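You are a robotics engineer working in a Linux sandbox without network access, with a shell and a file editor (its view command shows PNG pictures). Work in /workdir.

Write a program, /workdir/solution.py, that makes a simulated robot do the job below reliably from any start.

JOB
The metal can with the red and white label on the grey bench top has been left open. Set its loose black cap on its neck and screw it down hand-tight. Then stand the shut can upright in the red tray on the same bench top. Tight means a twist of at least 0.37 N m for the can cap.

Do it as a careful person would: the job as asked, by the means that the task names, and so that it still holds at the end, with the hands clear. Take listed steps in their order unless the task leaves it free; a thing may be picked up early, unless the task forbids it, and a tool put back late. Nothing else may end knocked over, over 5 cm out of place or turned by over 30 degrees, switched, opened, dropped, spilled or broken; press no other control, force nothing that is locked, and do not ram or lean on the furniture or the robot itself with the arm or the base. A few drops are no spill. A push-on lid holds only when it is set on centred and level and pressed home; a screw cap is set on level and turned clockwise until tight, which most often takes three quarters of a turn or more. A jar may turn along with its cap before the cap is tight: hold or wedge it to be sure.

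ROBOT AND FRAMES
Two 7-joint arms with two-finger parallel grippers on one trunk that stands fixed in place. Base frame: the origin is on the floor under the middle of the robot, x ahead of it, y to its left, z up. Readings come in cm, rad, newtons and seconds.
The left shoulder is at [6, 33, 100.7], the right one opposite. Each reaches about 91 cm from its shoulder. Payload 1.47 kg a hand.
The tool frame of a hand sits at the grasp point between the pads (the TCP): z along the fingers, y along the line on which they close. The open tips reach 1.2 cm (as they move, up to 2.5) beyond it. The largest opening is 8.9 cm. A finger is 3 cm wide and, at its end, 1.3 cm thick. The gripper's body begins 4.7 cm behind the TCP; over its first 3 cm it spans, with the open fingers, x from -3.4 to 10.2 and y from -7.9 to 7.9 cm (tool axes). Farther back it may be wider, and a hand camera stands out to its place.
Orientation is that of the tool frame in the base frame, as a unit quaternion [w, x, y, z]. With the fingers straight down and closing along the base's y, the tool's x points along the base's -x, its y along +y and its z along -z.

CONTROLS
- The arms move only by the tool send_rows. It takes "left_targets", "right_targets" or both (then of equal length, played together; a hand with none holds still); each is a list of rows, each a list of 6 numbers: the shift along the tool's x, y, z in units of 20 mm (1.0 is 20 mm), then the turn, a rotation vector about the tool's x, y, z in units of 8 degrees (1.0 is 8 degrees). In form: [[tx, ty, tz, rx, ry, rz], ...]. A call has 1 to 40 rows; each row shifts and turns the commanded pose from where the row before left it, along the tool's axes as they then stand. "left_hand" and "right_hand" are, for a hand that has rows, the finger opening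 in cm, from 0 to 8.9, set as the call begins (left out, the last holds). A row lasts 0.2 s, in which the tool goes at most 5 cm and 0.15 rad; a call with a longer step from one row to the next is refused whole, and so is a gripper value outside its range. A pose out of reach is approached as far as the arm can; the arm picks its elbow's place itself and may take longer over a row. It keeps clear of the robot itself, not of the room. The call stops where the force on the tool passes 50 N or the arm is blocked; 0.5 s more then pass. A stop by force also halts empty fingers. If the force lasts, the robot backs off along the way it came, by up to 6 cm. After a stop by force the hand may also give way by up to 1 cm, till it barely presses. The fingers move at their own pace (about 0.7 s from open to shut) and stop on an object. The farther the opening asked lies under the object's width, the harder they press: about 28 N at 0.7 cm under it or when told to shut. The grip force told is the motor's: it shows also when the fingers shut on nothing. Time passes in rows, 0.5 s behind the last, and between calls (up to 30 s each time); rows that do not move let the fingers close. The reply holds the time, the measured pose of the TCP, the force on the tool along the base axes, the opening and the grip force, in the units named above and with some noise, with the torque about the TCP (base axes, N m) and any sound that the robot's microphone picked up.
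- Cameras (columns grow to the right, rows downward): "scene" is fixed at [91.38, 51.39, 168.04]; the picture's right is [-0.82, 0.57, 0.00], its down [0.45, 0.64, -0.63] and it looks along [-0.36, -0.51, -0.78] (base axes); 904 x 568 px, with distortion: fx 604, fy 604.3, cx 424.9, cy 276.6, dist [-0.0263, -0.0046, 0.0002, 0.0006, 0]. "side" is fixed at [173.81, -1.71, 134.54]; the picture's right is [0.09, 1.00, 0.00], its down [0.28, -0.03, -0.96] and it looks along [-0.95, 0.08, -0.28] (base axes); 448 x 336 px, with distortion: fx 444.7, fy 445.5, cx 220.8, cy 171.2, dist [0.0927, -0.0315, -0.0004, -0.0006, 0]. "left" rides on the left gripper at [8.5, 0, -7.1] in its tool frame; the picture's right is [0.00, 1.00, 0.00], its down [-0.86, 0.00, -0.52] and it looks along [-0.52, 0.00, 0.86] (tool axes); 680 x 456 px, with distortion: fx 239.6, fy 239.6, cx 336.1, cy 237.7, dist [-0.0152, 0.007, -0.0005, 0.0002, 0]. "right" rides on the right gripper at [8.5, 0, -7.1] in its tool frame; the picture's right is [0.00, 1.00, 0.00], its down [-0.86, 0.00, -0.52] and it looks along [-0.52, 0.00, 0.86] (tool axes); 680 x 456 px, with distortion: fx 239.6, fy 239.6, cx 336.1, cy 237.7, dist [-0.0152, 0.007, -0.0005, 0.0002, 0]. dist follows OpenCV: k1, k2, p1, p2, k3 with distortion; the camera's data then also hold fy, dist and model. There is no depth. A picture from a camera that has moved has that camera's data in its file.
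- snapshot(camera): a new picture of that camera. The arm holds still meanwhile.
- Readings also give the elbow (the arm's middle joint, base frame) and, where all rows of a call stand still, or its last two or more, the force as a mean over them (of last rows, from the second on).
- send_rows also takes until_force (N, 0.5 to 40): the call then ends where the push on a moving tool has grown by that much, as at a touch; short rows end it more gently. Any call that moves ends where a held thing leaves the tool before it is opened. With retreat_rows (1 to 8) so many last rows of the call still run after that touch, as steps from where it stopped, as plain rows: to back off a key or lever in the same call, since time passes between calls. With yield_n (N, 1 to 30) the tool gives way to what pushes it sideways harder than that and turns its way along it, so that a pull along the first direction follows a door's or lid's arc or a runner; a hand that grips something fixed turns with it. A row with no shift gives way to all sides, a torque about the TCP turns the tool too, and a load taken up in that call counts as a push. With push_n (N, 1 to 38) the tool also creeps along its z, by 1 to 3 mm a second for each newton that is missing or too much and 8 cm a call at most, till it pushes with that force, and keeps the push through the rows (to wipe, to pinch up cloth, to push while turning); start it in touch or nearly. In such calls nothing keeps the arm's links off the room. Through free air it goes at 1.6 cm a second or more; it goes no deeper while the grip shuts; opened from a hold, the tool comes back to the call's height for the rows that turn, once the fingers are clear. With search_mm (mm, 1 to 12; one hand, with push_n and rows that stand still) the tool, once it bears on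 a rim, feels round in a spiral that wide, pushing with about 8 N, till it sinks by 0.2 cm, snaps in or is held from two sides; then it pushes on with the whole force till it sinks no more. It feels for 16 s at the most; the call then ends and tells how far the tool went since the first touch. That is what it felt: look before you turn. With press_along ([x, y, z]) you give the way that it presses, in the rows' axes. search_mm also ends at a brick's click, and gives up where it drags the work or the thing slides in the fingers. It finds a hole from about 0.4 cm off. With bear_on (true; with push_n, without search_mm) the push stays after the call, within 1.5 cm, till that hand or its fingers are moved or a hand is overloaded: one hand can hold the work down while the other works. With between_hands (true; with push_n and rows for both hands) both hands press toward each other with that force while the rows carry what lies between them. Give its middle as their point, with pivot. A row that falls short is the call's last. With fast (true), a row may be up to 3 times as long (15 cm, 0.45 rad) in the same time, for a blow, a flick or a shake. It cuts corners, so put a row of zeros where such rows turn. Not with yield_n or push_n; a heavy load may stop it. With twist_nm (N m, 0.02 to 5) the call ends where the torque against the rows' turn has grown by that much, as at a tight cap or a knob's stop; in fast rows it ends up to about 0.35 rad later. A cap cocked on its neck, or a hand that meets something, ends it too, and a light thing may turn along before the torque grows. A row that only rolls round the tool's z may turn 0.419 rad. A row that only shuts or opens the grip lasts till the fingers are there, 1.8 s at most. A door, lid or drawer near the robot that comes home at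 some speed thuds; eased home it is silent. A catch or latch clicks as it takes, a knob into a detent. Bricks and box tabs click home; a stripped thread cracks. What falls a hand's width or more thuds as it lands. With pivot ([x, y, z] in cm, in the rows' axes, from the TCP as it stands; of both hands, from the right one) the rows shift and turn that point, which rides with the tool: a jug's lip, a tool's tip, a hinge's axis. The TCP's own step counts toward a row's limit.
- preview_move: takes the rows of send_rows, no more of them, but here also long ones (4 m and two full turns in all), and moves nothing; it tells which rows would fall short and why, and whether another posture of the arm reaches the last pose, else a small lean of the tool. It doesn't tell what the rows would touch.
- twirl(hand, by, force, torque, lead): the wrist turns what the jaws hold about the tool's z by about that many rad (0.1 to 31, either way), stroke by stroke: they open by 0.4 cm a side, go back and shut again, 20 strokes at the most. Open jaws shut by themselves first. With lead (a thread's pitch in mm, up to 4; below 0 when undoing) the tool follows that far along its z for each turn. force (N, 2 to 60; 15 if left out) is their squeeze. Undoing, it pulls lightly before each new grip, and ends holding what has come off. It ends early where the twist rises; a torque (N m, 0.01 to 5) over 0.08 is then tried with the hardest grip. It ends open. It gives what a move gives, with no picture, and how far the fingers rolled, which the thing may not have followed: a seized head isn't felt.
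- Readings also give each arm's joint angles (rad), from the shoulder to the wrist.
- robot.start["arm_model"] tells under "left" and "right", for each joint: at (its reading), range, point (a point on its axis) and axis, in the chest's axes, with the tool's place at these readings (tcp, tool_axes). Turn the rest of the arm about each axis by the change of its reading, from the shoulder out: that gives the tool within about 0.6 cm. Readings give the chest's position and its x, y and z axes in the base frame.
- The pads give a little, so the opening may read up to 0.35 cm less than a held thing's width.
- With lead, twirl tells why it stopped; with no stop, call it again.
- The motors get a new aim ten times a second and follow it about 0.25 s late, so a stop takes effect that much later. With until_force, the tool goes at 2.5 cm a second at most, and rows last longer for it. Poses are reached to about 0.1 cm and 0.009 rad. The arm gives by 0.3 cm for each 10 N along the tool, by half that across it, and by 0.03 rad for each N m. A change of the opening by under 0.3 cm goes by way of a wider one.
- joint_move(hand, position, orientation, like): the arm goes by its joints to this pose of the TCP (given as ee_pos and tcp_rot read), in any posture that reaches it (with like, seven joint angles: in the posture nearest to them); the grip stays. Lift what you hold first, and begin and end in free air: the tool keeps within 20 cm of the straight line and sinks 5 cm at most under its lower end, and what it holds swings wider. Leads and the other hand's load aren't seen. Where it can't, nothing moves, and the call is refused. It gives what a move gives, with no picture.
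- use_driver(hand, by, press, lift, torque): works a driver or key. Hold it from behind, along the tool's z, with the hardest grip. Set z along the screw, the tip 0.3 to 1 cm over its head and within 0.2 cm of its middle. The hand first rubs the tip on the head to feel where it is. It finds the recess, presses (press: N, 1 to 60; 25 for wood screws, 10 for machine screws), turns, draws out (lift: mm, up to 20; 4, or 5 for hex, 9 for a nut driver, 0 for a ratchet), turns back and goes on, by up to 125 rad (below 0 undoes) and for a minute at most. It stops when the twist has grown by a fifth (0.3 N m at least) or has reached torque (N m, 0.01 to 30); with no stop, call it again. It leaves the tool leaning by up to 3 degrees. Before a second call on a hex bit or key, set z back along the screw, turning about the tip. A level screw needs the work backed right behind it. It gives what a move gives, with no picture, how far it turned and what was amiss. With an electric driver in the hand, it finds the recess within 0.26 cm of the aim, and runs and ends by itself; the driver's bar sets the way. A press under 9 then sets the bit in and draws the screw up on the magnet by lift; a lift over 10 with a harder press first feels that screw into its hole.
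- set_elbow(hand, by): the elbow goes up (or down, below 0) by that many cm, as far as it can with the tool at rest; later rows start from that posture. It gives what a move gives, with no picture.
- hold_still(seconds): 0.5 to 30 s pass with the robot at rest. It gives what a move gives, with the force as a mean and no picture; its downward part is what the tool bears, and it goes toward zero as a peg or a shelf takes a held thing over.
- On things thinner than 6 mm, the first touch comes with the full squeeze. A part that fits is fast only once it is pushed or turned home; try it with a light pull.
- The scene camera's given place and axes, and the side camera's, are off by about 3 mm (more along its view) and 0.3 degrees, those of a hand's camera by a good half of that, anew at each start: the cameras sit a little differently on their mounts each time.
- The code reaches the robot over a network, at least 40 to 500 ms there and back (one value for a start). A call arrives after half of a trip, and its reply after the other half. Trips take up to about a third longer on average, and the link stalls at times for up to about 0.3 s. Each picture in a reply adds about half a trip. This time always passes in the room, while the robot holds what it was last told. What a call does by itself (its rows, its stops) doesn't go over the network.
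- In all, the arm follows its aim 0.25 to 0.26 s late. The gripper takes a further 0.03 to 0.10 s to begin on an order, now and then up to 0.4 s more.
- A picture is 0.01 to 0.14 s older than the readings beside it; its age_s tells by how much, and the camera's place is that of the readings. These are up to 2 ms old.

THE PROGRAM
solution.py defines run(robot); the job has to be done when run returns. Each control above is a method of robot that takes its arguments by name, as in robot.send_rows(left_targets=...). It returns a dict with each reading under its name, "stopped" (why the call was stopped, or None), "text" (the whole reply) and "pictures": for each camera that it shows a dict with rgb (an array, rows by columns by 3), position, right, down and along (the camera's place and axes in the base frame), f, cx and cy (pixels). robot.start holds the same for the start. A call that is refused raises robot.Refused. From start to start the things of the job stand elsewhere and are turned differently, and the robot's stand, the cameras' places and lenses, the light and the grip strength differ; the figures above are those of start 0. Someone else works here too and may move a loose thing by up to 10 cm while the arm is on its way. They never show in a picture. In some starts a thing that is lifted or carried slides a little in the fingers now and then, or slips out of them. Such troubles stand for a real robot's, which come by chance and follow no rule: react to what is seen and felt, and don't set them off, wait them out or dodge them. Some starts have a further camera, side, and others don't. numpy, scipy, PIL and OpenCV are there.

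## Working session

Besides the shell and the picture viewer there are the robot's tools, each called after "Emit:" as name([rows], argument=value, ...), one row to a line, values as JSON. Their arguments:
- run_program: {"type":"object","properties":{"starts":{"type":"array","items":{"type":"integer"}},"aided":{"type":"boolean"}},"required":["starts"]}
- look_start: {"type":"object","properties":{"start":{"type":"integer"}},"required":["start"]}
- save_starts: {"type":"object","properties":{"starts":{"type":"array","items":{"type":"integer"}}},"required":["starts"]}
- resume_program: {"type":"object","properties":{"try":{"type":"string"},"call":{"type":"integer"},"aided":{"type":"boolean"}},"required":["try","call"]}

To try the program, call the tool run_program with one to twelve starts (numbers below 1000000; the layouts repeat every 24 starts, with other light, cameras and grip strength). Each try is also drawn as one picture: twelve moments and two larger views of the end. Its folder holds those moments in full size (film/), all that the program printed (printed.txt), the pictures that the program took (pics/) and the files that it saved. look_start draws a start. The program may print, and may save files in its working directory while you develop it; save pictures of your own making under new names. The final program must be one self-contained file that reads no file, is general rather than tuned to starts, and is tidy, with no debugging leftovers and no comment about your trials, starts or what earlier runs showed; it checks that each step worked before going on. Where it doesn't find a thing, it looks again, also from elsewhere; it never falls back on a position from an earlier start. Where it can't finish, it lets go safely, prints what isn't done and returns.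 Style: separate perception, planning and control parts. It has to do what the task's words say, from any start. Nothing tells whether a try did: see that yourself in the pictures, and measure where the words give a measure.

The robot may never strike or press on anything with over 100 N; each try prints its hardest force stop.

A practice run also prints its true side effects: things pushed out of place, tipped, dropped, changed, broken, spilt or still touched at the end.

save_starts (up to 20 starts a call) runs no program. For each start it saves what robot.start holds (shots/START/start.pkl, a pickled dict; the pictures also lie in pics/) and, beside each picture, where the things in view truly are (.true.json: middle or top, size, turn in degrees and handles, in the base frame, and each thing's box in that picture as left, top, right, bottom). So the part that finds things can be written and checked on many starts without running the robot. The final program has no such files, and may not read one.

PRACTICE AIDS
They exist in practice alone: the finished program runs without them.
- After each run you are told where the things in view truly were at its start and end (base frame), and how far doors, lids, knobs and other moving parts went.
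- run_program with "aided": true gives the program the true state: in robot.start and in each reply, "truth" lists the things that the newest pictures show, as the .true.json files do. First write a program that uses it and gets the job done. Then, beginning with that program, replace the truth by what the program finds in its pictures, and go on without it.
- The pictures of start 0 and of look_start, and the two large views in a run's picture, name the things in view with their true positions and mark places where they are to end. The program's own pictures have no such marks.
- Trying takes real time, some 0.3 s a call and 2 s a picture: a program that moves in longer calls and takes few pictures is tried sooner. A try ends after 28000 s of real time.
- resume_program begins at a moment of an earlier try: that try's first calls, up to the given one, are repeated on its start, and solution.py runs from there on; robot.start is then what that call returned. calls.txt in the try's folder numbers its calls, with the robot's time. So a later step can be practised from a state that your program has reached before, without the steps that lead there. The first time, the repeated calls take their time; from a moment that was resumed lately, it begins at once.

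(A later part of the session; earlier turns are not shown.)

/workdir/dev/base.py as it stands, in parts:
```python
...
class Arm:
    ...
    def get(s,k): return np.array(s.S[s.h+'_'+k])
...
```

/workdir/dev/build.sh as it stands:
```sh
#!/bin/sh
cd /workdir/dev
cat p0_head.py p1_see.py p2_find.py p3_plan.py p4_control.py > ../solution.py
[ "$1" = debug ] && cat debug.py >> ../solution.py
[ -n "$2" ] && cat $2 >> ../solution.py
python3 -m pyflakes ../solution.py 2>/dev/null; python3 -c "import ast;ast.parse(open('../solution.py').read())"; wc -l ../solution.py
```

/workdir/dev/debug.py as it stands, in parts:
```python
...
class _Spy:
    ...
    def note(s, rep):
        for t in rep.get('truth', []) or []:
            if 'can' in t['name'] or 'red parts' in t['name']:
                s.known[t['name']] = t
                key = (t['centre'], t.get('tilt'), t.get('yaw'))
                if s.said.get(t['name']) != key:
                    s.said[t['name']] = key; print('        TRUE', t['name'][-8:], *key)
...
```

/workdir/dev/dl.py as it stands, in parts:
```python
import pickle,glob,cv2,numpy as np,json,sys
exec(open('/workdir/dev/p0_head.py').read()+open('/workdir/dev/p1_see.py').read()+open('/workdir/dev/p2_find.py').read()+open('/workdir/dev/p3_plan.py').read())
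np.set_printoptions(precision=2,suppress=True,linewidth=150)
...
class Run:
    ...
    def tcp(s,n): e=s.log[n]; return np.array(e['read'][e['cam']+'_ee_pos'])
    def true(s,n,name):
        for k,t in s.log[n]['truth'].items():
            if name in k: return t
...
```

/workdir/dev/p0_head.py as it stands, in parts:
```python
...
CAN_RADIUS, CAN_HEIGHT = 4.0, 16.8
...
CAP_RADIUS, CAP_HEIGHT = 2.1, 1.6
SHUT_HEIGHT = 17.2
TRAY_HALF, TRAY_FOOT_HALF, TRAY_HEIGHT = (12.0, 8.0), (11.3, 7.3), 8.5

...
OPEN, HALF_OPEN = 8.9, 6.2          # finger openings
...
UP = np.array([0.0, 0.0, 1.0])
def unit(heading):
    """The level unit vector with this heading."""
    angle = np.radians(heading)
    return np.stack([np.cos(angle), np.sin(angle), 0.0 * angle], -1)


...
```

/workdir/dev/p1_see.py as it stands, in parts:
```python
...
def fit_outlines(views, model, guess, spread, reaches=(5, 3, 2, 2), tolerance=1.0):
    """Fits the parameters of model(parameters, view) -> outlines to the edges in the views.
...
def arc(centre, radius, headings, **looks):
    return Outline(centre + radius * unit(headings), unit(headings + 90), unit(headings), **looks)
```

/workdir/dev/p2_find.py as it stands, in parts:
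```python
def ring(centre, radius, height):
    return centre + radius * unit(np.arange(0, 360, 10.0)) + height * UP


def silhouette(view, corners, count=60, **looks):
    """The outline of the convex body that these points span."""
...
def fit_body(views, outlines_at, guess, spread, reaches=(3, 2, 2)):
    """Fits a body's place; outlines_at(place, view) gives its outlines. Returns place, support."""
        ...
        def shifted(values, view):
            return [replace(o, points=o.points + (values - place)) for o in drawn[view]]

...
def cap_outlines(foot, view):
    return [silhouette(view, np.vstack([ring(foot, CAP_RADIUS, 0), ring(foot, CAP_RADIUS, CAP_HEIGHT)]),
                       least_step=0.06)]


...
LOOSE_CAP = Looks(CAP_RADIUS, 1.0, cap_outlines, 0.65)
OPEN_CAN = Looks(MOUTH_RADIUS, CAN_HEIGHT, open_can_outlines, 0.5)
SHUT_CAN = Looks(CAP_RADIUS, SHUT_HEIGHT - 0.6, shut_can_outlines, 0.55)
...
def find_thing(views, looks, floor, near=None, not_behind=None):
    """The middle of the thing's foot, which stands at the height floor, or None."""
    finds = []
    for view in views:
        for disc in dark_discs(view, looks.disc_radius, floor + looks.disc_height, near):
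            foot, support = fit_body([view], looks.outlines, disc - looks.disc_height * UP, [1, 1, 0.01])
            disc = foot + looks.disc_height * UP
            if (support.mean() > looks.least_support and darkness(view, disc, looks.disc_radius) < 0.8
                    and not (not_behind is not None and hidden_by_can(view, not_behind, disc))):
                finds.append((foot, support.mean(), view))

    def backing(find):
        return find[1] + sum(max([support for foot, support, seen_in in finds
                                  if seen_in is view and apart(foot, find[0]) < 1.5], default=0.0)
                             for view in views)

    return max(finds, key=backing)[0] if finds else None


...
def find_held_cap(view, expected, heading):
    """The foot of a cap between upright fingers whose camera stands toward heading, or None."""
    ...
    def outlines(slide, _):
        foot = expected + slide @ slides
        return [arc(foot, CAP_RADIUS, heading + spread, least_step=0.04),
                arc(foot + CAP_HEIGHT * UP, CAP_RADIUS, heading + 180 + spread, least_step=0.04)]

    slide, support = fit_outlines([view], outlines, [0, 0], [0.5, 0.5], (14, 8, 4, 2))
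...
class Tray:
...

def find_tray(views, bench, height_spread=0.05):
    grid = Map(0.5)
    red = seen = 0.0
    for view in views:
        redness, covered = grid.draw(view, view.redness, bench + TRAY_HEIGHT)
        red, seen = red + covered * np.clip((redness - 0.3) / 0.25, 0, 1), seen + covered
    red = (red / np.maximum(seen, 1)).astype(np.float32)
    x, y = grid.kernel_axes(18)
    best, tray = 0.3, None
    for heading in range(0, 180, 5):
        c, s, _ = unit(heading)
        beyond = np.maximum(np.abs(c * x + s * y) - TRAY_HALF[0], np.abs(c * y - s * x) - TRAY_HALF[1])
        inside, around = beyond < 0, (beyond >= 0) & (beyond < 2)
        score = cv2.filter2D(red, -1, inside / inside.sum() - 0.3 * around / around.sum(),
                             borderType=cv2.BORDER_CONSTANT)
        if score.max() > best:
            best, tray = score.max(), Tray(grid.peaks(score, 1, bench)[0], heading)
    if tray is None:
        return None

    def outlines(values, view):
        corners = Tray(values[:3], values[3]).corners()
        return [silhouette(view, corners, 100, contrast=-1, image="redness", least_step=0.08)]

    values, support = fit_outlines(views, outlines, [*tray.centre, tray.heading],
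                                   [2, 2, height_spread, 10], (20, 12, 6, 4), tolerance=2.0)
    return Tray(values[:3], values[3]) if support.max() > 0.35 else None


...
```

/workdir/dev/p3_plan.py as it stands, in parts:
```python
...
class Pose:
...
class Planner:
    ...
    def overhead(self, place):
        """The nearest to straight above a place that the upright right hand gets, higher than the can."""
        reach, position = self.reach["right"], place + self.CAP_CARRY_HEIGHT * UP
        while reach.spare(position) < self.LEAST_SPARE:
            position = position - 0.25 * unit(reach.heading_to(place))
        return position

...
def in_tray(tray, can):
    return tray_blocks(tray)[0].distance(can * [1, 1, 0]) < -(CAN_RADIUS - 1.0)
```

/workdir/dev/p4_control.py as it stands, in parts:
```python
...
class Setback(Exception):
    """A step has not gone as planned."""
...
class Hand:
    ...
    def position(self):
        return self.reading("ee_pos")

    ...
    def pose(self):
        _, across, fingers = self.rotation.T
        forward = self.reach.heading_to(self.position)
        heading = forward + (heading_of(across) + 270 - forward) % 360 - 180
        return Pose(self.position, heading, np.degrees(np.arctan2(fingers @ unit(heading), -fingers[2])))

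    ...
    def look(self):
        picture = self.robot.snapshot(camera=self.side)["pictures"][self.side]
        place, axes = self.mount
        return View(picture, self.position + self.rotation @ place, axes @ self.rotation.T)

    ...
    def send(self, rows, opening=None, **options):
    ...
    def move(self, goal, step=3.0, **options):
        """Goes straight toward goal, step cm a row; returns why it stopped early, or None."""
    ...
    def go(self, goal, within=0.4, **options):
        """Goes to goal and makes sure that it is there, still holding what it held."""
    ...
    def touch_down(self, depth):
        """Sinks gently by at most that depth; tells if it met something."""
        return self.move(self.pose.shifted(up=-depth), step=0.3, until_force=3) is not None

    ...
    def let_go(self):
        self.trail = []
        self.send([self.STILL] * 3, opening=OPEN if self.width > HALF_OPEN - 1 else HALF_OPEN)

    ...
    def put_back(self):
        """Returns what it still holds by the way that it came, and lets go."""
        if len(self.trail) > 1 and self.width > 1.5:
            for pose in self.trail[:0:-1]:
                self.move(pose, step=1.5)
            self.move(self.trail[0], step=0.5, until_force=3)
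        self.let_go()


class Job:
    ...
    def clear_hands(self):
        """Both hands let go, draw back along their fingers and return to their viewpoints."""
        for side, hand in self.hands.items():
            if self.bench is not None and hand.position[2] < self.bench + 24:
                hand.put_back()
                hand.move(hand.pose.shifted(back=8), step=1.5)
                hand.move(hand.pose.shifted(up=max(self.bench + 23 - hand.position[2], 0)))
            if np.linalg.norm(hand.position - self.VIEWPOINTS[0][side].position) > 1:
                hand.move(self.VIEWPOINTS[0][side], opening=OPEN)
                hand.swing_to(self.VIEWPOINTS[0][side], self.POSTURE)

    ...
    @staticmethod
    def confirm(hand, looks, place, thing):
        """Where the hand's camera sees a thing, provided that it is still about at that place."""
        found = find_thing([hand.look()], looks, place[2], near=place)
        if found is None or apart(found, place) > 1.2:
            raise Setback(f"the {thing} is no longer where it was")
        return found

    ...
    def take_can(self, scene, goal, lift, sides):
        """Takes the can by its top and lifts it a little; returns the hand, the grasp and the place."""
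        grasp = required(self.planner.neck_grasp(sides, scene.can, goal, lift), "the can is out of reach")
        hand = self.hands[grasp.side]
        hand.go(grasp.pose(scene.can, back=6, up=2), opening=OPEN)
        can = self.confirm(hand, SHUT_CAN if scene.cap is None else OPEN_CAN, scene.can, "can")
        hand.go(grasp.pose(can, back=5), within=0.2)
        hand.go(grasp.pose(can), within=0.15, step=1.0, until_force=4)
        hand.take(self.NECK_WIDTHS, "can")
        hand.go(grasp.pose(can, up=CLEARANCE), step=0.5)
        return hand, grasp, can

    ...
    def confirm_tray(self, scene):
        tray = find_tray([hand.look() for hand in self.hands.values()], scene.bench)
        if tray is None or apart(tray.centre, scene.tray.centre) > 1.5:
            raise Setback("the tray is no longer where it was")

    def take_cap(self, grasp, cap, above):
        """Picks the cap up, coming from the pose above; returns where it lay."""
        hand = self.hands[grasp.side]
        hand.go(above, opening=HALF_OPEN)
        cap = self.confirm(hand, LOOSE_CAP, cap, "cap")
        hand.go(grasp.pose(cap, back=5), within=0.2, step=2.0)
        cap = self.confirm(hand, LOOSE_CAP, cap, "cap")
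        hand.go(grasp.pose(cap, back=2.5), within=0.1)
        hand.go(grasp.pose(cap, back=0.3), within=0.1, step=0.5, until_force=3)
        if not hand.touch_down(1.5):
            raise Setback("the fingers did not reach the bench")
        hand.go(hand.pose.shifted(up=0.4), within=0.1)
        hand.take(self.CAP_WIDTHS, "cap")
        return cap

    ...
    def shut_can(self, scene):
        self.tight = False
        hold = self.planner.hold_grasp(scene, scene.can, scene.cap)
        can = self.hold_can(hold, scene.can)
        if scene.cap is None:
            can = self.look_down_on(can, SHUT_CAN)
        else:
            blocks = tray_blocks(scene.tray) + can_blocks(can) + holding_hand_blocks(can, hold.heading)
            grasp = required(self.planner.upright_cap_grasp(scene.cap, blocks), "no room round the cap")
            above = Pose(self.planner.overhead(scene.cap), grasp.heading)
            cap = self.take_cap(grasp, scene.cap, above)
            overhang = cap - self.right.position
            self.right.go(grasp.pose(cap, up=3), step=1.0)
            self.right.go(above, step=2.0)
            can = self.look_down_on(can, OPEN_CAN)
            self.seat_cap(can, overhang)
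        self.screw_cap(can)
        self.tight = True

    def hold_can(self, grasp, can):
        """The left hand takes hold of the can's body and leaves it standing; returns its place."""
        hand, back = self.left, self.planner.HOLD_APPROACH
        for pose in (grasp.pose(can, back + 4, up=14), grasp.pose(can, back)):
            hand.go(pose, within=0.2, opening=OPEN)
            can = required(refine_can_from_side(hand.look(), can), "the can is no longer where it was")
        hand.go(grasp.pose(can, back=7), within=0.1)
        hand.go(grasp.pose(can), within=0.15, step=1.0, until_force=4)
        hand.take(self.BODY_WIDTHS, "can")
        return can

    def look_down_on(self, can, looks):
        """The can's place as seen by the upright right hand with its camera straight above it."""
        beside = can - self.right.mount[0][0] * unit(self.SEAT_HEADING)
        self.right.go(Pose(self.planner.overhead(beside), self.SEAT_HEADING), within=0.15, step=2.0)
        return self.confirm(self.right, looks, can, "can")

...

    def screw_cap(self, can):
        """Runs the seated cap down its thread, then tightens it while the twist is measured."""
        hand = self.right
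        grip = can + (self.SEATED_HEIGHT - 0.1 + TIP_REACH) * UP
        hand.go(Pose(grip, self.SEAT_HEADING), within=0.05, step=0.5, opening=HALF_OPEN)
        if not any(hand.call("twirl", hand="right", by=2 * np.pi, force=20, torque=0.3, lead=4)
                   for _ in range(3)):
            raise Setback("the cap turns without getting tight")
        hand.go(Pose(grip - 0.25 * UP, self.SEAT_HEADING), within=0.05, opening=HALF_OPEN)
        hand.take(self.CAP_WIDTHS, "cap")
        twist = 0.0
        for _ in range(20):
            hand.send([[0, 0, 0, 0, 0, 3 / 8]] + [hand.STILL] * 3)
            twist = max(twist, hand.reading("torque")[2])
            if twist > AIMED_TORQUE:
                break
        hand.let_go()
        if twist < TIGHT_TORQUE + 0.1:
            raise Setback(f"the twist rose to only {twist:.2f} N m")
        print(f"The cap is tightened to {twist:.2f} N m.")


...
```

```bash
cd /workdir/dev && python3 - <<'EOF'
s=open('p2_find.py').read()
s=s.replace('''    return [silhouette(view, np.vstack([ring(foot, CAP_RADIUS, 0), ring(foot, CAP_RADIUS, CAP_HEIGHT)]),
                       least_step=0.06)]
''','''    return [silhouette(view, np.vstack([ring(foot, *r) for r in CAP_PROFILE]), least_step=0.06)]
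''')
s=s.replace('''            foot, support = fit_body([view], looks.outlines, disc - looks.disc_height * UP, [1, 1, 0.01])
''','''            reach = max(3, round(0.5 * view.focal[0] / np.linalg.norm(disc - view.position)))
            foot, support = fit_body([view], looks.outlines, disc - looks.disc_height * UP,
                                     [1, 1, 0.01], (reach, 3, 2))
''')
s=s.replace('''        return [arc(foot, CAP_RADIUS, heading + spread, least_step=0.04),
                arc(foot + CAP_HEIGHT * UP, CAP_RADIUS, heading + 180 + spread, least_step=0.04)]
''','''        return [arc(foot + height * UP, radius, side + spread, least_step=0.04)
                for (radius, height), side in ((CAP_PROFILE[0], heading), (CAP_PROFILE[-1], heading + 180))]
''')
s=s.replace('def find_tray(views, bench, height_spread=0.05):\n','def red_patch(views, bench):\n    """The place and heading at which a tray would cover the most red, or None."""\n')
s=s.replace('''    if tray is None:
        return None

    def outlines(values, view):''','''    return tray


def find_tray(views, bench, last_seen=None, height_spread=0.05):
    def outlines(values, view):''')
s=s.replace('''    values, support = fit_outlines(views, outlines, [*tray.centre, tray.heading],
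                                   [2, 2, height_spread, 10], (20, 12, 6, 4), tolerance=2.0)
    return Tray(values[:3], values[3]) if support.max() > 0.35 else None
''','''    fits = [fit_outlines(views, outlines, [*guess.centre, guess.heading], [2, 2, height_spread, 10],
                         (20, 12, 6, 4), tolerance=2.0)
            for guess in (red_patch(views, bench), last_seen) if guess is not None]
    values, support = max(fits, key=lambda fit: fit[1].sum(), default=(None, np.zeros(1)))
    return Tray(values[:3], values[3]) if support.max() > 0.35 else None
''')
open('p2_find.py','w').write(s)
s=open('p0_head.py').read()
s=s.replace('''SHUT_HEIGHT = 17.2
''','''CAP_PROFILE = [(2.06, 0.0), (2.06, 1.4), (1.9, CAP_HEIGHT)]   # radius and height of its edges
SHUT_HEIGHT = 17.2
''')
open('p0_head.py','w').write(s)

s=open('p4_control.py').read()
s=s.replace('''            if self.bench is not None and hand.position[2] < self.bench + 24:
                hand.put_back()
''','''            hand.put_back()
            if self.bench is not None and hand.position[2] < self.bench + 30:
''')
s=s.replace('''            self.move(self.trail[0], step=0.5, until_force=3)
        self.let_go()
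''','''            self.move(self.trail[0], step=0.5, until_force=3)
        if self.trail or self.width < HALF_OPEN - 1:
            self.let_go()
''')
s=s.replace('''                hand.move(hand.pose.shifted(up=max(self.bench + 23 - hand.position[2], 0)))
''','''                if hand.position[2] < self.bench + 22:
                    hand.move(hand.pose.shifted(up=self.bench + 23 - hand.position[2]))
''')
s=s.replace("find_tray([hand.look() for hand in self.hands.values()], scene.bench)","find_tray([hand.look() for hand in self.hands.values()], scene.bench, scene.tray)")
s=s.replace('''    def confirm(hand, looks, place, thing):
        """Where the hand's camera sees a thing, provided that it is still about at that place."""
        found = find_thing([hand.look()], looks, place[2], near=place)
''','''    def confirm(view, looks, place, thing):
        """Where the view shows a thing, provided that it is still about at that place."""
        found = find_thing([view], looks, place[2], near=place)
''').replace("self.confirm(hand, ","self.confirm(hand.look(), ")
s=s.replace('''            can = self.look_down_on(can, SHUT_CAN)
''','''            can = self.confirm(self.look_down_on(can), SHUT_CAN, can, "can")
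''').replace('''            can = self.look_down_on(can, OPEN_CAN)
            self.seat_cap(can, overhang)
''','''            can = self.seat_cap(can, overhang)
''')
a=s.index('    def look_down_on'); b=s.index('    def screw_cap')
s=s[:a]+'''    def look_down_on(self, can):
        """A view by the upright right hand with its camera straight above the can."""
        beside = can - self.right.mount[0][0] * unit(self.SEAT_HEADING)
        self.right.go(Pose(self.planner.overhead(beside), self.SEAT_HEADING), within=0.25, step=2.0)
        return self.right.look()

    def seat_cap(self, can, overhang):
        """Sets the held cap over the neck; overhang leads from the TCP to the cap's foot."""
        hand = self.right

        def seated():
            return hand.position[2] + overhang[2] - can[2] < self.SEATED_HEIGHT + 0.4

        for _ in range(4):
            view = self.look_down_on(can)
            can = self.confirm(view, OPEN_CAN, can, "can")
            cap = find_held_cap(view, hand.position + overhang, self.SEAT_HEADING)
            if cap is not None and np.linalg.norm(cap - hand.position - overhang) > 0.3:
                overhang = cap - hand.position
            hover = Pose(can + (CAN_HEIGHT + 0.5) * UP - overhang, self.SEAT_HEADING)
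            hand.go(hover.shifted(up=1.2), step=1.5)
            hand.go(hover, within=0.12, step=0.5, until_force=3)
            hand.touch_down(2.0)
            hand.send([hand.STILL] * 5, push_n=5)
            if not seated():
                hand.send([hand.STILL] * 5, push_n=8, search_mm=5)
            if seated() and hand.width > self.CAP_WIDTHS[0]:
                hand.let_go()
                return can
            hand.go(hand.pose.shifted(up=2.0), step=0.5)
        raise Setback("the cap did not go over the neck")

'''+s[b:]
s=s.replace("within=0.05, step=0.5, opening=HALF_OPEN)","within=0.15, step=0.5)").replace("within=0.05, opening=HALF_OPEN)","within=0.15, opening=HALF_OPEN)")
s=s.replace("hand.go(grasp.pose(cap, back=2.5), within=0.1)\n        hand.go(grasp.pose(cap, back=0.3), within=0.1,","hand.go(grasp.pose(cap, back=0.3), within=0.15,").replace("hand.go(hand.pose.shifted(up=0.4), within=0.1)","hand.go(hand.pose.shifted(up=0.4), within=0.15)")
s=s.replace("hand.go(grasp.pose(can, back=7), within=0.1)","hand.go(grasp.pose(can, back=7), within=0.15)").replace("hand.go(grasp.pose(can), within=0.15,","hand.go(grasp.pose(can), within=0.2,")
s=s.replace("hand.go(pose, within=0.2, opening=OPEN)","hand.go(pose, opening=OPEN)").replace("hand.go(grasp.pose(can, back=5), within=0.2)","hand.go(grasp.pose(can, back=5))").replace("hand.go(grasp.pose(cap, back=5), within=0.2, step=2.0)","hand.go(grasp.pose(cap, back=5), step=2.0)")
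open('p4_control.py','w').write(s)
s=open('debug.py').read()
s=s.replace("                if s.said.get(t['name']) != key:","                old = s.said.get(t['name'])\n                if old is None or np.abs(np.subtract(old[0], key[0])).max() > 0.15 or abs((old[1] or 0) - (key[1] or 0)) > 1 or abs(((old[2] or 0) - (key[2] or 0) + 180) % 360 - 180) > 2:")
open('debug.py','w').write(s)
EOF
./build.sh debug
cat > t1.py <<'EOF'
from dl import *
import re
r=Run('011_start0')
for n,e in r.log.items():
    if e['cam']!='right': continue
    p=r.tcp(n); v=None; c=np.array(r.true(n,'cap')['centre'])-0.8*UP
    if p[2]<90: v=r.view(n); print(n,'close',find_thing([v],LOOSE_CAP,80.,c)-c, fit_body([v],cap_outlines,c,[1,1,1])[0]-c)
    elif c[2]>99 and p[2]<103: v=r.view(n); print(n,'held',find_held_cap(v,c,75)-c, p-c)
print(find_tray([r.view(451),r.view(452)],80,Tray(np.array([73.2,27.5,80]),119)))
EOF
python3 t1.py
```

```text
1151 ../solution.py
41 close [-0.02 -0.06  0.01] [ 0.07 -0.05  0.19]
71 close [-0.06 -0.01  0.01] [0.02 0.   0.16]
100 close [ 0.01  0.   -0.  ] [0.02 0.   0.02]
129 close [-0.05  0.    0.  ] [0.01 0.01 0.11]
156 close [-0.04 -0.03  0.  ] [ 0.03 -0.02  0.12]
185 close [-0.04  0.01  0.01] [0.06 0.02 0.2 ]
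200 held [-0.01 -0.03 -0.  ] [-0.02  0.14  2.49]
275 close [-0.03  0.04  0.  ] [0.03 0.05 0.11]
302 close [-0.05  0.02  0.  ] [0.01 0.03 0.1 ]
329 close [-0.06  0.04  0.01] [0.03 0.05 0.19]
341 held [-0.01 -0.05  0.01] [0.   0.24 2.56]
389 close [-0.12  0.11  0.  ] [-0.04  0.12  0.14]
402 held [-0.   -0.02  0.01] [0.05 0.14 2.44]
Tray(centre=array([73.25, 27.46, 80.  ]), heading=np.float64(119.42660723791084))
```

```bash
cd /workdir/dev && sed -i 's/overhang) > 0.3:/overhang) > 0.2:/' p4_control.py && ./build.sh debug; cat > /workdir/dev/brief.sh <<'EOF'
#!/bin/sh
for d in /workdir/runs/$1*; do echo "--- $(basename $d)"; grep -h "^Setback\|^Done\|^Not done\|tightened\|^== move\|^== seat\|^== stand\|^== right\|^== turn\|search_mm\|Error\|Traceback" $d/printed.txt | cut -c1-150 | sed 's/^  #[0-9]* \[[0-9]*\] r send_ 5//' | tr '\n' '|' ; echo; done
EOF
chmod +x brief.sh
```

```text
1151 ../solution.py
```

Emit:
run_program(starts=[0,1,4,10,22,19], aided=true)

```text
start 0: the program ran to its end; ended at 206 s after 98 calls; force stops 0; side effects: none; picture: runs/013_start0/film.png
truly, at the start (base frame, cm): empty cement can middle [78.3, -5.5, 88.4], turned -178.0 degrees; red parts tray middle [73.1, 27.4, 84.2], turned 119.0 degrees
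truly, at the end (base frame, cm): empty cement can middle [73.2, 27.7, 88.8], turned -177.0 degrees; red parts tray middle [73.1, 27.4, 84.2], turned 119.0 degrees; can cap middle [73.2, 27.7, 96.8], turned 70.0 degrees
truly, parts that move: left out button slides from 0 (shut) to 4 (open) mm: -0 at the start, -0 to -0 on the way, -0 at the end; enabling button slides from 0 (shut) to 4 (open) mm: -0 at the start, -0 to -0 on the way, -0 at the end; mode switch turns from 0 (shut) to 60 (open) degrees: 0 at the start, 0 to 0 on the way, 0 at the end
. -2.] Tz=0.02 w=4.11 q=0.1  
        TRUE ment can [68.9, 7.2, 98.0] 1 -177.0
        TRUE can cap [68.8, 7.1, 106.0] 1 69.0
  #82 [179] l send_ 14  p=[ 73.01  27.55 107.57] F=[ 1. -0. -1.] Tz=0.04 w=4.11 q=-0.3  
        TRUE ment can [73.4, 27.3, 97.9] 1 -177.0
        TRUE can cap [73.3, 27.3, 105.9] 1 69.0
  #83 snap right
  #84 snap left
      find_tray -> Tray(centre=array([73.18, 27.35, 80.05]), heading=np.float64(119.20255581003059)) (0.3s)
  #85 [184] l send_ 8 {'until_force': 4} p=[72.77 27.83 99.8 ] F=[ 0.  0. -2.] Tz=0.0 w=4.11 q=-0.3  
        TRUE ment can [73.2, 27.7, 90.2] 1 -177.0
        TRUE can cap [73.1, 27.6, 98.2] 1 70.0
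  #86 [186] l send_ 9 {'until_force': 3} p=[72.71 27.85 98.44] F=[-0.  0. -1.] Tz=-0.01 w=4.11 q=-0.3 stopped in row 6 (left hand): the force on the tool changed by as much as was asked; the c 
        TRUE ment can [73.1, 27.7, 88.8] 0 -177.0
        TRUE can cap [73.0, 27.6, 96.8] 1 70.0
  #87 [188] l send_ 3 {'left_hand': 6.2} p=[72.71 27.85 98.44] F=[-0.  0.  0.] Tz=0.0 w=6.17 q=-0.3  
        TRUE can cap [73.2, 27.7, 96.8] 0 70.0
== clear_hands
  #88 [190] l send_ 6  p=[ 69.99  29.55 105.61] F=[-0. -1.  0.] Tz=0.01 w=6.17 q=-0.4  
  #89 [192] l send_ 7 {'left_hand': 8.9} p=[ 54.01  23.92 115.93] F=[0. 0. 0.] Tz=0.02 w=8.89 q=0.4  
  #90 [196] l joint 0  p=[ 54.02  24.04 116.05] F=[-1. -0.  1.] Tz=-0.02 w=8.89 q=[-0.5 -0.6  0.5  2.2  0.5  0.7 -0.4]  
== survey
  #91 [196] r send_ 1  p=[ 54.   -20.02 116.05] F=[0. 0. 0.] Tz=-0.01 w=8.88 q=-0.4  
  #92 [198] l send_ 1  p=[ 54.03  24.02 116.01] F=[-0.  0. -1.] Tz=0.0 w=8.89 q=-0.4  
  #93 snap right
  #94 snap left
      find_tray -> Tray(centre=array([73.23, 27.52, 80.  ]), heading=np.float64(119.33374648997967)) (0.3s)
      find_thing -> None (0.9s)
      find_thing -> None (0.8s)
      read_scene -> None (2.0s)
  #95 [203] r send_ 6  p=[ 65.97 -31.89 116.06] F=[ 0.  0. -0.] Tz=0.01 w=8.88 q=-0.3  
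  #96 [205] l send_ 6  p=[ 65.81  11.93 115.95] F=[-0.  0. -0.] Tz=-0.05 w=8.89 q=0.4  
  #97 snap right
  #98 snap left
      find_tray -> Tray(centre=array([73.21, 27.45, 80.02]), heading=np.float64(119.30309740132543)) (0.3s)
      find_thing -> None (2.1s)
      find_thing -> [73.27 27.68 80.06] (1.8s)
      read_scene -> Scene(bench=np.float64(80.05453684985235), edge=60.0, tray=Tray(centre=array([73.21, 27.45, 80.02]), heading=np.float64(119.30309740132543)), can=array([73.27, 27.68, 80.06]), cap=None) (4.2s)
Done: the can is shut tight and stands in the tray.

start 1: the program ran to its end; ended at 170 s after 75 calls; force stops 0; side effects: none; picture: runs/013_start1/film.png
truly, at the start (base frame, cm): empty cement can middle [58.4, -11.5, 88.4], turned -2.0 degrees; red parts tray middle [65.3, 37.9, 84.2], turned -22.0 degrees
truly, at the end (base frame, cm): empty cement can middle [65.4, 37.8, 88.8], turned -9.0 degrees; red parts tray middle [65.3, 37.9, 84.2], turned -22.0 degrees; can cap middle [65.4, 37.8, 96.8], turned 69.0 degrees
truly, parts that move: left out button slides from 0 (shut) to 4 (open) mm: -0 at the start, -0 to -0 on the way, -0 at the end; enabling button slides from 0 (shut) to 4 (open) mm: -0 at the start, -0 to -0 on the way, -0 at the end; mode switch turns from 0 (shut) to 60 (open) degrees: 0 at the start, 0 to 0 on the way, 0 at the end
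RUE ment can [58.4, -11.4, 89.6] 0 -9.0
        TRUE can cap [58.4, -11.4, 97.5] 0 69.0
  #59 [143] l send_ 24  p=[62.88 23.13 99.46] F=[ 1.  0. -1.] Tz=0.02 w=4.13 q=-0.4  
        TRUE ment can [63.1, 22.9, 89.7] 0 -9.0
        TRUE can cap [63.1, 22.9, 97.7] 0 69.0
  #60 snap right
  #61 snap left
      find_tray -> Tray(centre=array([65.33, 37.72, 80.08]), heading=np.float64(157.84127642325942)) (0.3s)
  #62 [146] l send_ 6  p=[ 62.96  23.14 107.78] F=[ 1.  0. -1.] Tz=0.0 w=4.13 q=-0.4  
        TRUE ment can [63.3, 22.9, 98.0] 0 -9.0
        TRUE can cap [63.2, 22.9, 106.0] 0 69.0
  #63 [149] l send_ 11  p=[ 65.24  38.24 107.88] F=[-0. -1.  0.] Tz=0.02 w=4.13 q=-0.6  
        TRUE ment can [65.5, 38.0, 98.1] 0 -9.0
        TRUE can cap [65.5, 38.0, 106.1] 0 69.0
  #64 snap right
  #65 snap left
      find_tray -> Tray(centre=array([65.44, 37.83, 80.09]), heading=np.float64(158.00781132813506)) (0.4s)
  #66 [155] l send_ 9 {'until_force': 4} p=[65.07 38.1  99.75] F=[ 0. -0. -0.] Tz=0.0 w=4.13 q=-0.7  
        TRUE ment can [65.4, 37.8, 90.0] 0 -9.0
        TRUE can cap [65.3, 37.9, 98.0] 0 69.0
  #67 [157] l send_ 9 {'until_force': 3} p=[65.08 38.09 98.55] F=[-0. -0.  0.] Tz=0.0 w=4.13 q=-0.6 stopped in row 6 (left hand): the force on the tool changed by as much as was asked; the c 
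        TRUE ment can [65.4, 37.8, 88.8] 0 -9.0
        TRUE can cap [65.4, 37.8, 96.8] 0 69.0
  #68 [158] l send_ 3 {'left_hand': 6.2} p=[65.08 38.08 98.55] F=[ 0.  0. -0.] Tz=0.0 w=6.16 q=-0.6  
== clear_hands
  #69 [160] l send_ 6  p=[ 62.41  40.26 105.71] F=[ 0.  0. -0.] Tz=-0.01 w=6.16 q=-0.7  
  #70 [162] l send_ 7 {'left_hand': 8.9} p=[ 54.12  24.24 116.17] F=[ 1.  0. -1.] Tz=-0.02 w=8.84 q=0.4  
  #71 [167] l joint 0  p=[ 53.97  24.06 116.  ] F=[0. 1. 0.] Tz=0.0 w=8.84 q=[-0.5 -0.6  0.5  2.2  0.5  0.7 -0.4]  
== survey
  #72 [168] r send_ 1  p=[ 53.98 -20.01 116.02] F=[0. 0. 0.] Tz=-0.02 w=8.87 q=-0.4  
  #73 [169] l send_ 1  p=[ 54.    24.03 115.99] F=[-0.  0. -0.] Tz=-0.01 w=8.84 q=-0.3  
  #74 snap right
  #75 snap left
      find_tray -> Tray(centre=array([65.45, 37.82, 80.12]), heading=np.float64(157.94585624186917)) (0.3s)
      find_thing -> None (0.9s)
      find_thing -> [65.42 37.63 80.2 ] (0.8s)
      read_scene -> Scene(bench=np.float64(80.1986052885808), edge=55.0, tray=Tray(centre=array([65.45, 37.82, 80.12]), heading=np.float64(157.94585624186917)), can=array([65.42, 37.63, 80.2 ]), cap=None) (1.9s)
Done: the can is shut tight and stands in the tray.

start 4: the program crashed; ended at 149 s after 67 calls; force stops 1, the hardest at 50 N; side effects: none; picture: runs/013_start4/film.png
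truly, at the start (base frame, cm): empty cement can middle [88.1, -1.5, 88.4], turned -7.0 degrees; red parts tray middle [70.9, 22.6, 84.2], turned -43.0 degrees
truly, at the end (base frame, cm): empty cement can middle [66.1, -30.0, 88.4], turned -10.0 degrees; red parts tray middle [70.9, 22.6, 84.2], turned -43.0 degrees; can cap middle [66.1, -30.0, 96.4], turned -12.0 degrees
truly, parts that move: left out button slides from 0 (shut) to 4 (open) mm: -0 at the start, -0 to -0 on the way, -0 at the end; right out button slides from 0 (shut) to 4 (open) mm: -0 at the start, -0 to -0 on the way, -0 at the end; left in button slides from 0 (shut) to 4 (open) mm: -0 at the start, -0 to -0 on the way, -0 at the end; right in button slides from 0 (shut) to 4 (open) mm: -0 at the start, -0 to -0 on the way, -0 at the end
TRUE can cap [66.2, -30.0, 96.4] 0 -13.0
  #59 [136] r send_ 3 {'right_hand': 6.2} p=[ 66.18 -30.08  97.91] F=[-0. -2.  0.] Tz=0.01 w=6.26 q=-1.0  
The cap is tightened to 0.63 N m.
== clear_hands
  #60 [138] r send_ 6  p=[ 66.3  -30.09 105.86] F=[ 0. -0. -0.] Tz=0.02 w=6.26 q=-1.1  
  #61 [141] r send_ 11 {'right_hand': 8.9} p=[ 53.87 -20.14 115.85] F=[ 1. -0. -1.] Tz=-0.01 w=8.89 q=-0.3  
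  #62 [142] r joint 0  p=[ 53.99 -19.99 116.  ] F=[0. 1. 0.] Tz=-0.02 w=8.89 q=[-0.5 -0.5  0.6  2.2  0.6  0.7 -0.4]  
  #63 [144] l send_ 3 {'left_hand': 8.9} p=[ 65.97 -29.94  86.93] F=[-0.  1.  0.] Tz=-0.01 w=8.89 q=1.0  
  #64 [145] l send_ 6  p=[ 58.69 -26.52  87.73] F=[ 0. -0. -0.] Tz=0.0 w=8.89 q=0.6  
  #65 [147] l send_ 6  p=[ 58.75 -26.5  103.05] F=[-0. -0.  0.] Tz=-0.01 w=8.89 q=0.4  
  #66 [149] l send_ 18 {'left_hand': 8.9} p=[ 53.74 -14.59 104.56] F=[-1. -1.  1.] Tz=0.11 w=8.89 q=0.2 stopped in row 8 (right hand): the force on the tool passed its limit at 50 N (the reading 
Traceback (most recent call last):
  File "solution.py", line 1149, in run
    _run(_Spy(robot))
    ~~~~^^^^^^^^^^^^^
  File "solution.py", line 1096, in run
    Job(robot).run()
    ~~~~~~~~~~~~~~^^
  File "solution.py", line 884, in run
    self.clear_hands()
    ~~~~~~~~~~~~~~~~^^
  File "solution.py", line 1143, in f
    print('==', name); return g(*a, **k)
                              ~^^^^^^^^^
  File "solution.py", line 906, in clear_hands
    hand.swing_to(self.VIEWPOINTS[0][side], self.POSTURE)
    ~~~~~~~~~~~~~^^^^^^^^^^^^^^^^^^^^^^^^^^^^^^^^^^^^^^^^
  File "solution.py", line 787, in swing_to
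    self.call("joint_move", hand=self.side, position=pose.position.tolist(),
    ~~~~~~~~~^^^^^^^^^^^^^^^^^^^^^^^^^^^^^^^^^^^^^^^^^^^^^^^^^^^^^^^^^^^^^^^
  File "solution.py", line 771, in call
    reply = getattr(self.robot, control)(**arguments)
  File "solution.py", line 1118, in f
    rep = getattr(s.r, name)(**kw)
Refused: it found no way there; nothing moved

start 10: the program ran to its end; ended at 339 s after 155 calls; force stops 0; side effects: none; picture: runs/013_start10/film.png
truly, at the start (base frame, cm): empty cement can middle [73.4, -10.2, 88.4], turned -84.0 degrees; red parts tray middle [70.0, 6.5, 84.2], turned 8.0 degrees; can cap middle [67.0, -20.0, 80.8], turned -90.0 degrees
truly, at the end (base frame, cm): empty cement can middle [70.1, 6.6, 88.8], turned -80.0 degrees; red parts tray middle [70.0, 6.5, 84.2], turned 8.0 degrees; can cap middle [70.1, 6.6, 96.8], turned 114.0 degrees
truly, parts that move: left in button slides from 0 (shut) to 4 (open) mm: -0 at the start, -0 to -0 on the way, -0 at the end; left out button slides from 0 (shut) to 4 (open) mm: -0 at the start, -0 to -0 on the way, -0 at the end; right out button slides from 0 (shut) to 4 (open) mm: -0 at the start, -0 to -0 on the way, -0 at the end; right in button slides from 0 (shut) to 4 (open) mm: -0 at the start, -0 to -0 on the way, -0 at the end; enabling button slides from 0 (shut) to 4 (open) mm: -0 at the start, -0 to -0 on the way, -0 at the end
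92 q=[-0.5 -0.6  0.5  2.2  0.5  0.7 -0.4]  
== survey
  #136 [300] r send_ 1  p=[ 54.01 -19.99 115.97] F=[-0. -0.  0.] Tz=0.0 w=8.89 q=-0.4  
  #137 [301] l send_ 1  p=[ 54.01  24.   116.01] F=[ 0.  0. -1.] Tz=0.0 w=8.92 q=-0.4  
  #138 snap right
  #139 snap left
      find_tray -> Tray(centre=array([69.94,  6.62, 79.95]), heading=np.float64(8.094019106315276)) (0.3s)
      find_thing -> None (0.9s)
      find_thing -> None (0.8s)
      read_scene -> None (1.9s)
  #140 [306] r send_ 6  p=[ 65.91 -32.03 116.04] F=[-0.  0.  1.] Tz=-0.03 w=8.89 q=-0.3  
  #141 [309] l send_ 6  p=[ 65.94  12.02 116.  ] F=[-0. -1.  0.] Tz=0.01 w=8.92 q=0.4  
  #142 snap right
  #143 snap left
      find_tray -> Tray(centre=array([69.93,  6.62, 79.99]), heading=np.float64(8.093106240014802)) (0.3s)
      find_thing -> None (2.1s)
      find_thing -> None (2.3s)
      read_scene -> None (4.8s)
  #144 [318] r send_ 9  p=[ 72.06  -8.25 116.16] F=[ 0. -0.  1.] Tz=0.01 w=8.89 q=0.4  
  #145 [320] l send_ 8  p=[ 65.99  35.92 115.86] F=[ 0. -0.  0.] Tz=0.03 w=8.92 q=-0.1  
  #146 snap right
  #147 snap left
      find_tray -> Tray(centre=array([69.94,  6.62, 79.98]), heading=np.float64(8.082729992583312)) (0.4s)
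      find_thing -> None (2.8s)
      find_thing -> None (3.1s)
      read_scene -> None (6.2s)
Setback: could not find the can, its cap or the tray
== clear_hands
  #148 [330] r send_ 8 {'right_hand': 8.9} p=[ 54.04 -19.89 115.87] F=[-0. -0.  1.] Tz=-0.01 w=8.89 q=-0.3  
  #149 [331] r joint 0  p=[ 54.02 -20.01 115.94] F=[-0. -1. -0.] Tz=-0.01 w=8.89 q=[-0.5 -0.5  0.6  2.2  0.6  0.7 -0.4]  
  #150 [334] l send_ 6 {'left_hand': 8.9} p=[ 54.04  23.95 116.  ] F=[-1.  0. -0.] Tz=-0.02 w=8.92 q=-0.4  
  #151 [335] l joint 0  p=[ 53.98  24.   115.95] F=[-0.  0. -0.] Tz=-0.05 w=8.92 q=[-0.5 -0.6  0.5  2.2  0.5  0.7 -0.4]  
== survey
  #152 [336] r send_ 1  p=[ 54.01 -20.01 116.08] F=[ 1.  0. -0.] Tz=0.04 w=8.89 q=-0.4  
  #153 [338] l send_ 1  p=[ 54.07  24.02 116.03] F=[0. 1. 0.] Tz=-0.01 w=8.92 q=-0.4  
  #154 snap right
  #155 snap left
      find_tray -> Tray(centre=array([69.94,  6.61, 79.93]), heading=np.float64(8.006983351569577)) (0.3s)
      find_thing -> None (1.1s)
      find_thing -> [70.08  6.55 79.95] (0.9s)
      read_scene -> Scene(bench=np.float64(79.95479653860015), edge=54.75, tray=Tray(centre=array([69.94,  6.61, 79.93]), heading=np.float64(8.006983351569577)), can=array([70.08,  6.55, 79.95]), cap=None) (2.4s)
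Done: the can is shut tight and stands in the tray.

start 22: the program ran to its end; ended at 227 s after 124 calls; force stops 0; side effects: none; picture: runs/013_start22/film.png
truly, at the start (base frame, cm): empty cement can middle [78.1, -7.9, 88.4], turned -88.0 degrees; red parts tray middle [80.8, 11.0, 84.2], turned -102.0 degrees
truly, at the end (base frame, cm): empty cement can middle [80.8, 11.4, 88.8], turned -100.0 degrees; red parts tray middle [80.8, 11.0, 84.2], turned -102.0 degrees; can cap middle [80.8, 11.4, 96.8], turned 78.0 degrees
truly, parts that move: left out button slides from 0 (shut) to 4 (open) mm: -0 at the start, -0 to -0 on the way, -0 at the end; right out button slides from 0 (shut) to 4 (open) mm: -0 at the start, -0 to -0 on the way, -0 at the end; left in button slides from 0 (shut) to 4 (open) mm: -0 at the start, -0 to -0 on the way, -0 at the end; right in button slides from 0 (shut) to 4 (open) mm: -0 at the start, -0 to -0 on the way, -0 at the end; reset button slides from 0 (shut) to 4 (open) mm: -0 at the start, -0 to -0 on the way, -0 at the end; stop mushroom slides from 0 (shut) to 6 (open) mm: 0 at the start, 0 to 0 on the way, 0 at the end
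25 -7.61 98.92] F=[-0. -0. -1.] Tz=0.03 w=4.12 q=-1.8  
        TRUE ment can [75.8, -7.2, 89.6] 0 -100.0
        TRUE can cap [75.9, -7.2, 97.6] 0 79.0
  #108 snap right
  #109 snap left
      find_tray -> Tray(centre=array([80.75, 11.13, 80.02]), heading=np.float64(78.19991021801953)) (0.3s)
  #110 [204] r send_ 6  p=[ 75.29  -7.47 107.47] F=[-0. -0. -1.] Tz=0.01 w=4.12 q=-1.1  
        TRUE ment can [75.8, -7.1, 98.2] 0 -100.0
        TRUE can cap [75.9, -7.1, 106.1] 0 79.0
  #111 [208] r send_ 13  p=[ 80.2   10.72 107.4 ] F=[ 1.  1. -1.] Tz=-0.04 w=4.12 q=-0.3  
        TRUE ment can [80.8, 11.1, 98.1] 0 -100.0
        TRUE can cap [80.8, 11.1, 106.1] 0 78.0
  #112 snap right
  #113 snap left
      find_tray -> Tray(centre=array([80.84, 11.14, 80.01]), heading=np.float64(78.51745502219782)) (0.4s)
  #114 [212] r send_ 8 {'until_force': 4} p=[80.1  11.03 99.18] F=[-0.  1. -2.] Tz=-0.01 w=4.12 q=-0.4  
        TRUE ment can [80.7, 11.4, 89.9] 0 -100.0
        TRUE can cap [80.7, 11.4, 97.8] 0 78.0
  #115 [214] r send_ 9 {'until_force': 3} p=[80.13 11.01 98.09] F=[-0. -0.  1.] Tz=0.03 w=4.12 q=-0.5 stopped in row 7 (right hand): the force on the tool changed by as much as was asked; the  
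        TRUE ment can [80.8, 11.4, 88.8] 0 -100.0
        TRUE can cap [80.8, 11.4, 96.8] 0 78.0
  #116 [215] r send_ 3 {'right_hand': 6.2} p=[80.13 11.02 98.09] F=[0. 0. 0.] Tz=0.0 w=6.21 q=-0.5  
== clear_hands
  #117 [217] r send_ 6  p=[ 74.17   7.33 101.95] F=[-0.  0.  1.] Tz=0.0 w=6.21 q=-0.7  
  #118 [218] r send_ 1  p=[ 74.26   7.37 103.11] F=[-1. -0.  0.] Tz=0.04 w=6.21 q=-0.6  
  #119 [222] r send_ 13 {'right_hand': 8.9} p=[ 54.13 -20.11 116.05] F=[ 0. -0. -0.] Tz=-0.01 w=8.92 q=0.5  
  #120 [224] r joint 0  p=[ 54.07 -19.93 116.02] F=[-0.  0. -1.] Tz=-0.03 w=8.92 q=[-0.5 -0.5  0.6  2.2  0.6  0.7 -0.4]  
== survey
  #121 [226] r send_ 1  p=[ 53.89 -20.07 116.04] F=[-1. -0.  0.] Tz=0.0 w=8.92 q=-0.4  
  #122 [227] l send_ 1  p=[ 54.05  23.99 115.98] F=[0. 0. 0.] Tz=0.02 w=8.87 q=-0.4  
  #123 snap right
  #124 snap left
      find_tray -> Tray(centre=array([80.77, 11.24, 80.02]), heading=np.float64(78.23316697109453)) (0.4s)
      find_thing -> None (1.1s)
      find_thing -> [80.74 11.57 80.08] (1.1s)
      read_scene -> Scene(bench=np.float64(80.08433462425471), edge=65.25, tray=Tray(centre=array([80.77, 11.24, 80.02]), heading=np.float64(78.23316697109453)), can=array([80.74, 11.57, 80.08]), cap=None) (2.7s)
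Done: the can is shut tight and stands in the tray.

start 19: the program ran to its end; ended at 523 s after 272 calls; force stops 0; side effects: stock tipped; picture: runs/013_start19/film.png
truly, at the start (base frame, cm): empty cement can middle [73.2, -9.8, 88.4], turned -109.0 degrees; red parts tray middle [74.0, 10.7, 84.2], turned -151.0 degrees
truly, at the end (base frame, cm): empty cement can middle [77.4, -5.5, 4.0], turned -79.0 degrees; red parts tray middle [74.0, 10.7, 84.2], turned -151.0 degrees
truly, parts that move: left out button slides from 0 (shut) to 4 (open) mm: -0 at the start, -0 to -0 on the way, -0 at the end
d_thing -> None (2.4s)
      read_scene -> None (5.3s)
Setback: could not find the can, its cap or the tray
== clear_hands
  #252 [488] r send_ 8 {'right_hand': 8.9} p=[ 53.78 -19.81 116.17] F=[-0. -0.  0.] Tz=0.01 w=8.87 q=-0.3  
  #253 [490] r joint 0  p=[ 54.01 -19.95 116.06] F=[0. 0. 0.] Tz=0.02 w=8.87 q=[-0.5 -0.5  0.6  2.2  0.6  0.7 -0.4]  
  #254 [492] l send_ 6 {'left_hand': 8.9} p=[ 53.97  23.78 116.07] F=[ 0. -1.  1.] Tz=-0.02 w=8.88 q=-0.5  
  #255 [493] l joint 0  p=[ 54.04  24.05 115.95] F=[ 0. -0. -0.] Tz=0.04 w=8.88 q=[-0.5 -0.6  0.5  2.2  0.5  0.7 -0.4]  
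== survey
  #256 [494] r send_ 1  p=[ 54.   -20.04 116.01] F=[-0. -1.  1.] Tz=0.01 w=8.87 q=-0.4  
  #257 [495] l send_ 1  p=[ 53.96  23.95 115.97] F=[ 0.  0. -1.] Tz=-0.03 w=8.88 q=-0.4  
  #258 snap right
  #259 snap left
      find_tray -> Tray(centre=array([74.04, 10.66, 80.04]), heading=np.float64(29.39524984281454)) (0.3s)
      find_thing -> None (0.9s)
      find_thing -> None (0.8s)
      read_scene -> None (2.0s)
  #260 [499] r send_ 6  p=[ 65.88 -31.99 116.13] F=[0. 1. 1.] Tz=-0.05 w=8.87 q=-0.3  
  #261 [501] l send_ 6  p=[ 66.33  12.17 116.02] F=[ 1. -1.  1.] Tz=0.01 w=8.88 q=0.4  
  #262 snap right
  #263 snap left
      find_tray -> Tray(centre=array([74.06, 10.76, 79.99]), heading=np.float64(29.415654711399434)) (0.3s)
      find_thing -> None (1.7s)
      find_thing -> None (1.5s)
      read_scene -> None (3.5s)
  #264 [508] r send_ 9  p=[ 72.05  -8.05 116.06] F=[-1.  1.  0.] Tz=0.0 w=8.87 q=0.4  
  #265 [510] l send_ 8  p=[ 65.91  35.59 116.3 ] F=[-0.  0.  0.] Tz=0.03 w=8.88 q=-0.1  
  #266 [511] l send_ 1  p=[ 65.99  36.11 115.91] F=[-0. -0. -1.] Tz=0.01 w=8.88 q=-0.1  
  #267 snap right
  #268 snap left
      find_tray -> Tray(centre=array([74.06, 10.76, 79.96]), heading=np.float64(29.388229907104847)) (0.3s)
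      find_thing -> None (1.8s)
      find_thing -> None (2.0s)
      read_scene -> None (4.2s)
Setback: could not find the can, its cap or the tray
== clear_hands
  #269 [519] r send_ 8 {'right_hand': 8.9} p=[ 54.3  -19.89 115.61] F=[ 1.  1. -1.] Tz=-0.01 w=8.87 q=-0.3  
  #270 [520] r joint 0  p=[ 54.03 -19.99 115.98] F=[-1. -1.  1.] Tz=-0.02 w=8.87 q=[-0.5 -0.5  0.6  2.2  0.6  0.7 -0.4]  
  #271 [522] l send_ 6 {'left_hand': 8.9} p=[ 54.22  24.41 116.02] F=[-0. -0. -0.] Tz=0.01 w=8.88 q=-0.5  
  #272 [523] l joint 0  p=[ 54.07  24.06 115.98] F=[-0. -1.  0.] Tz=0.0 w=8.88 q=[-0.5 -0.6  0.5  2.2  0.5  0.7 -0.4]  
Not done: the can does not stand shut in the tray.
```

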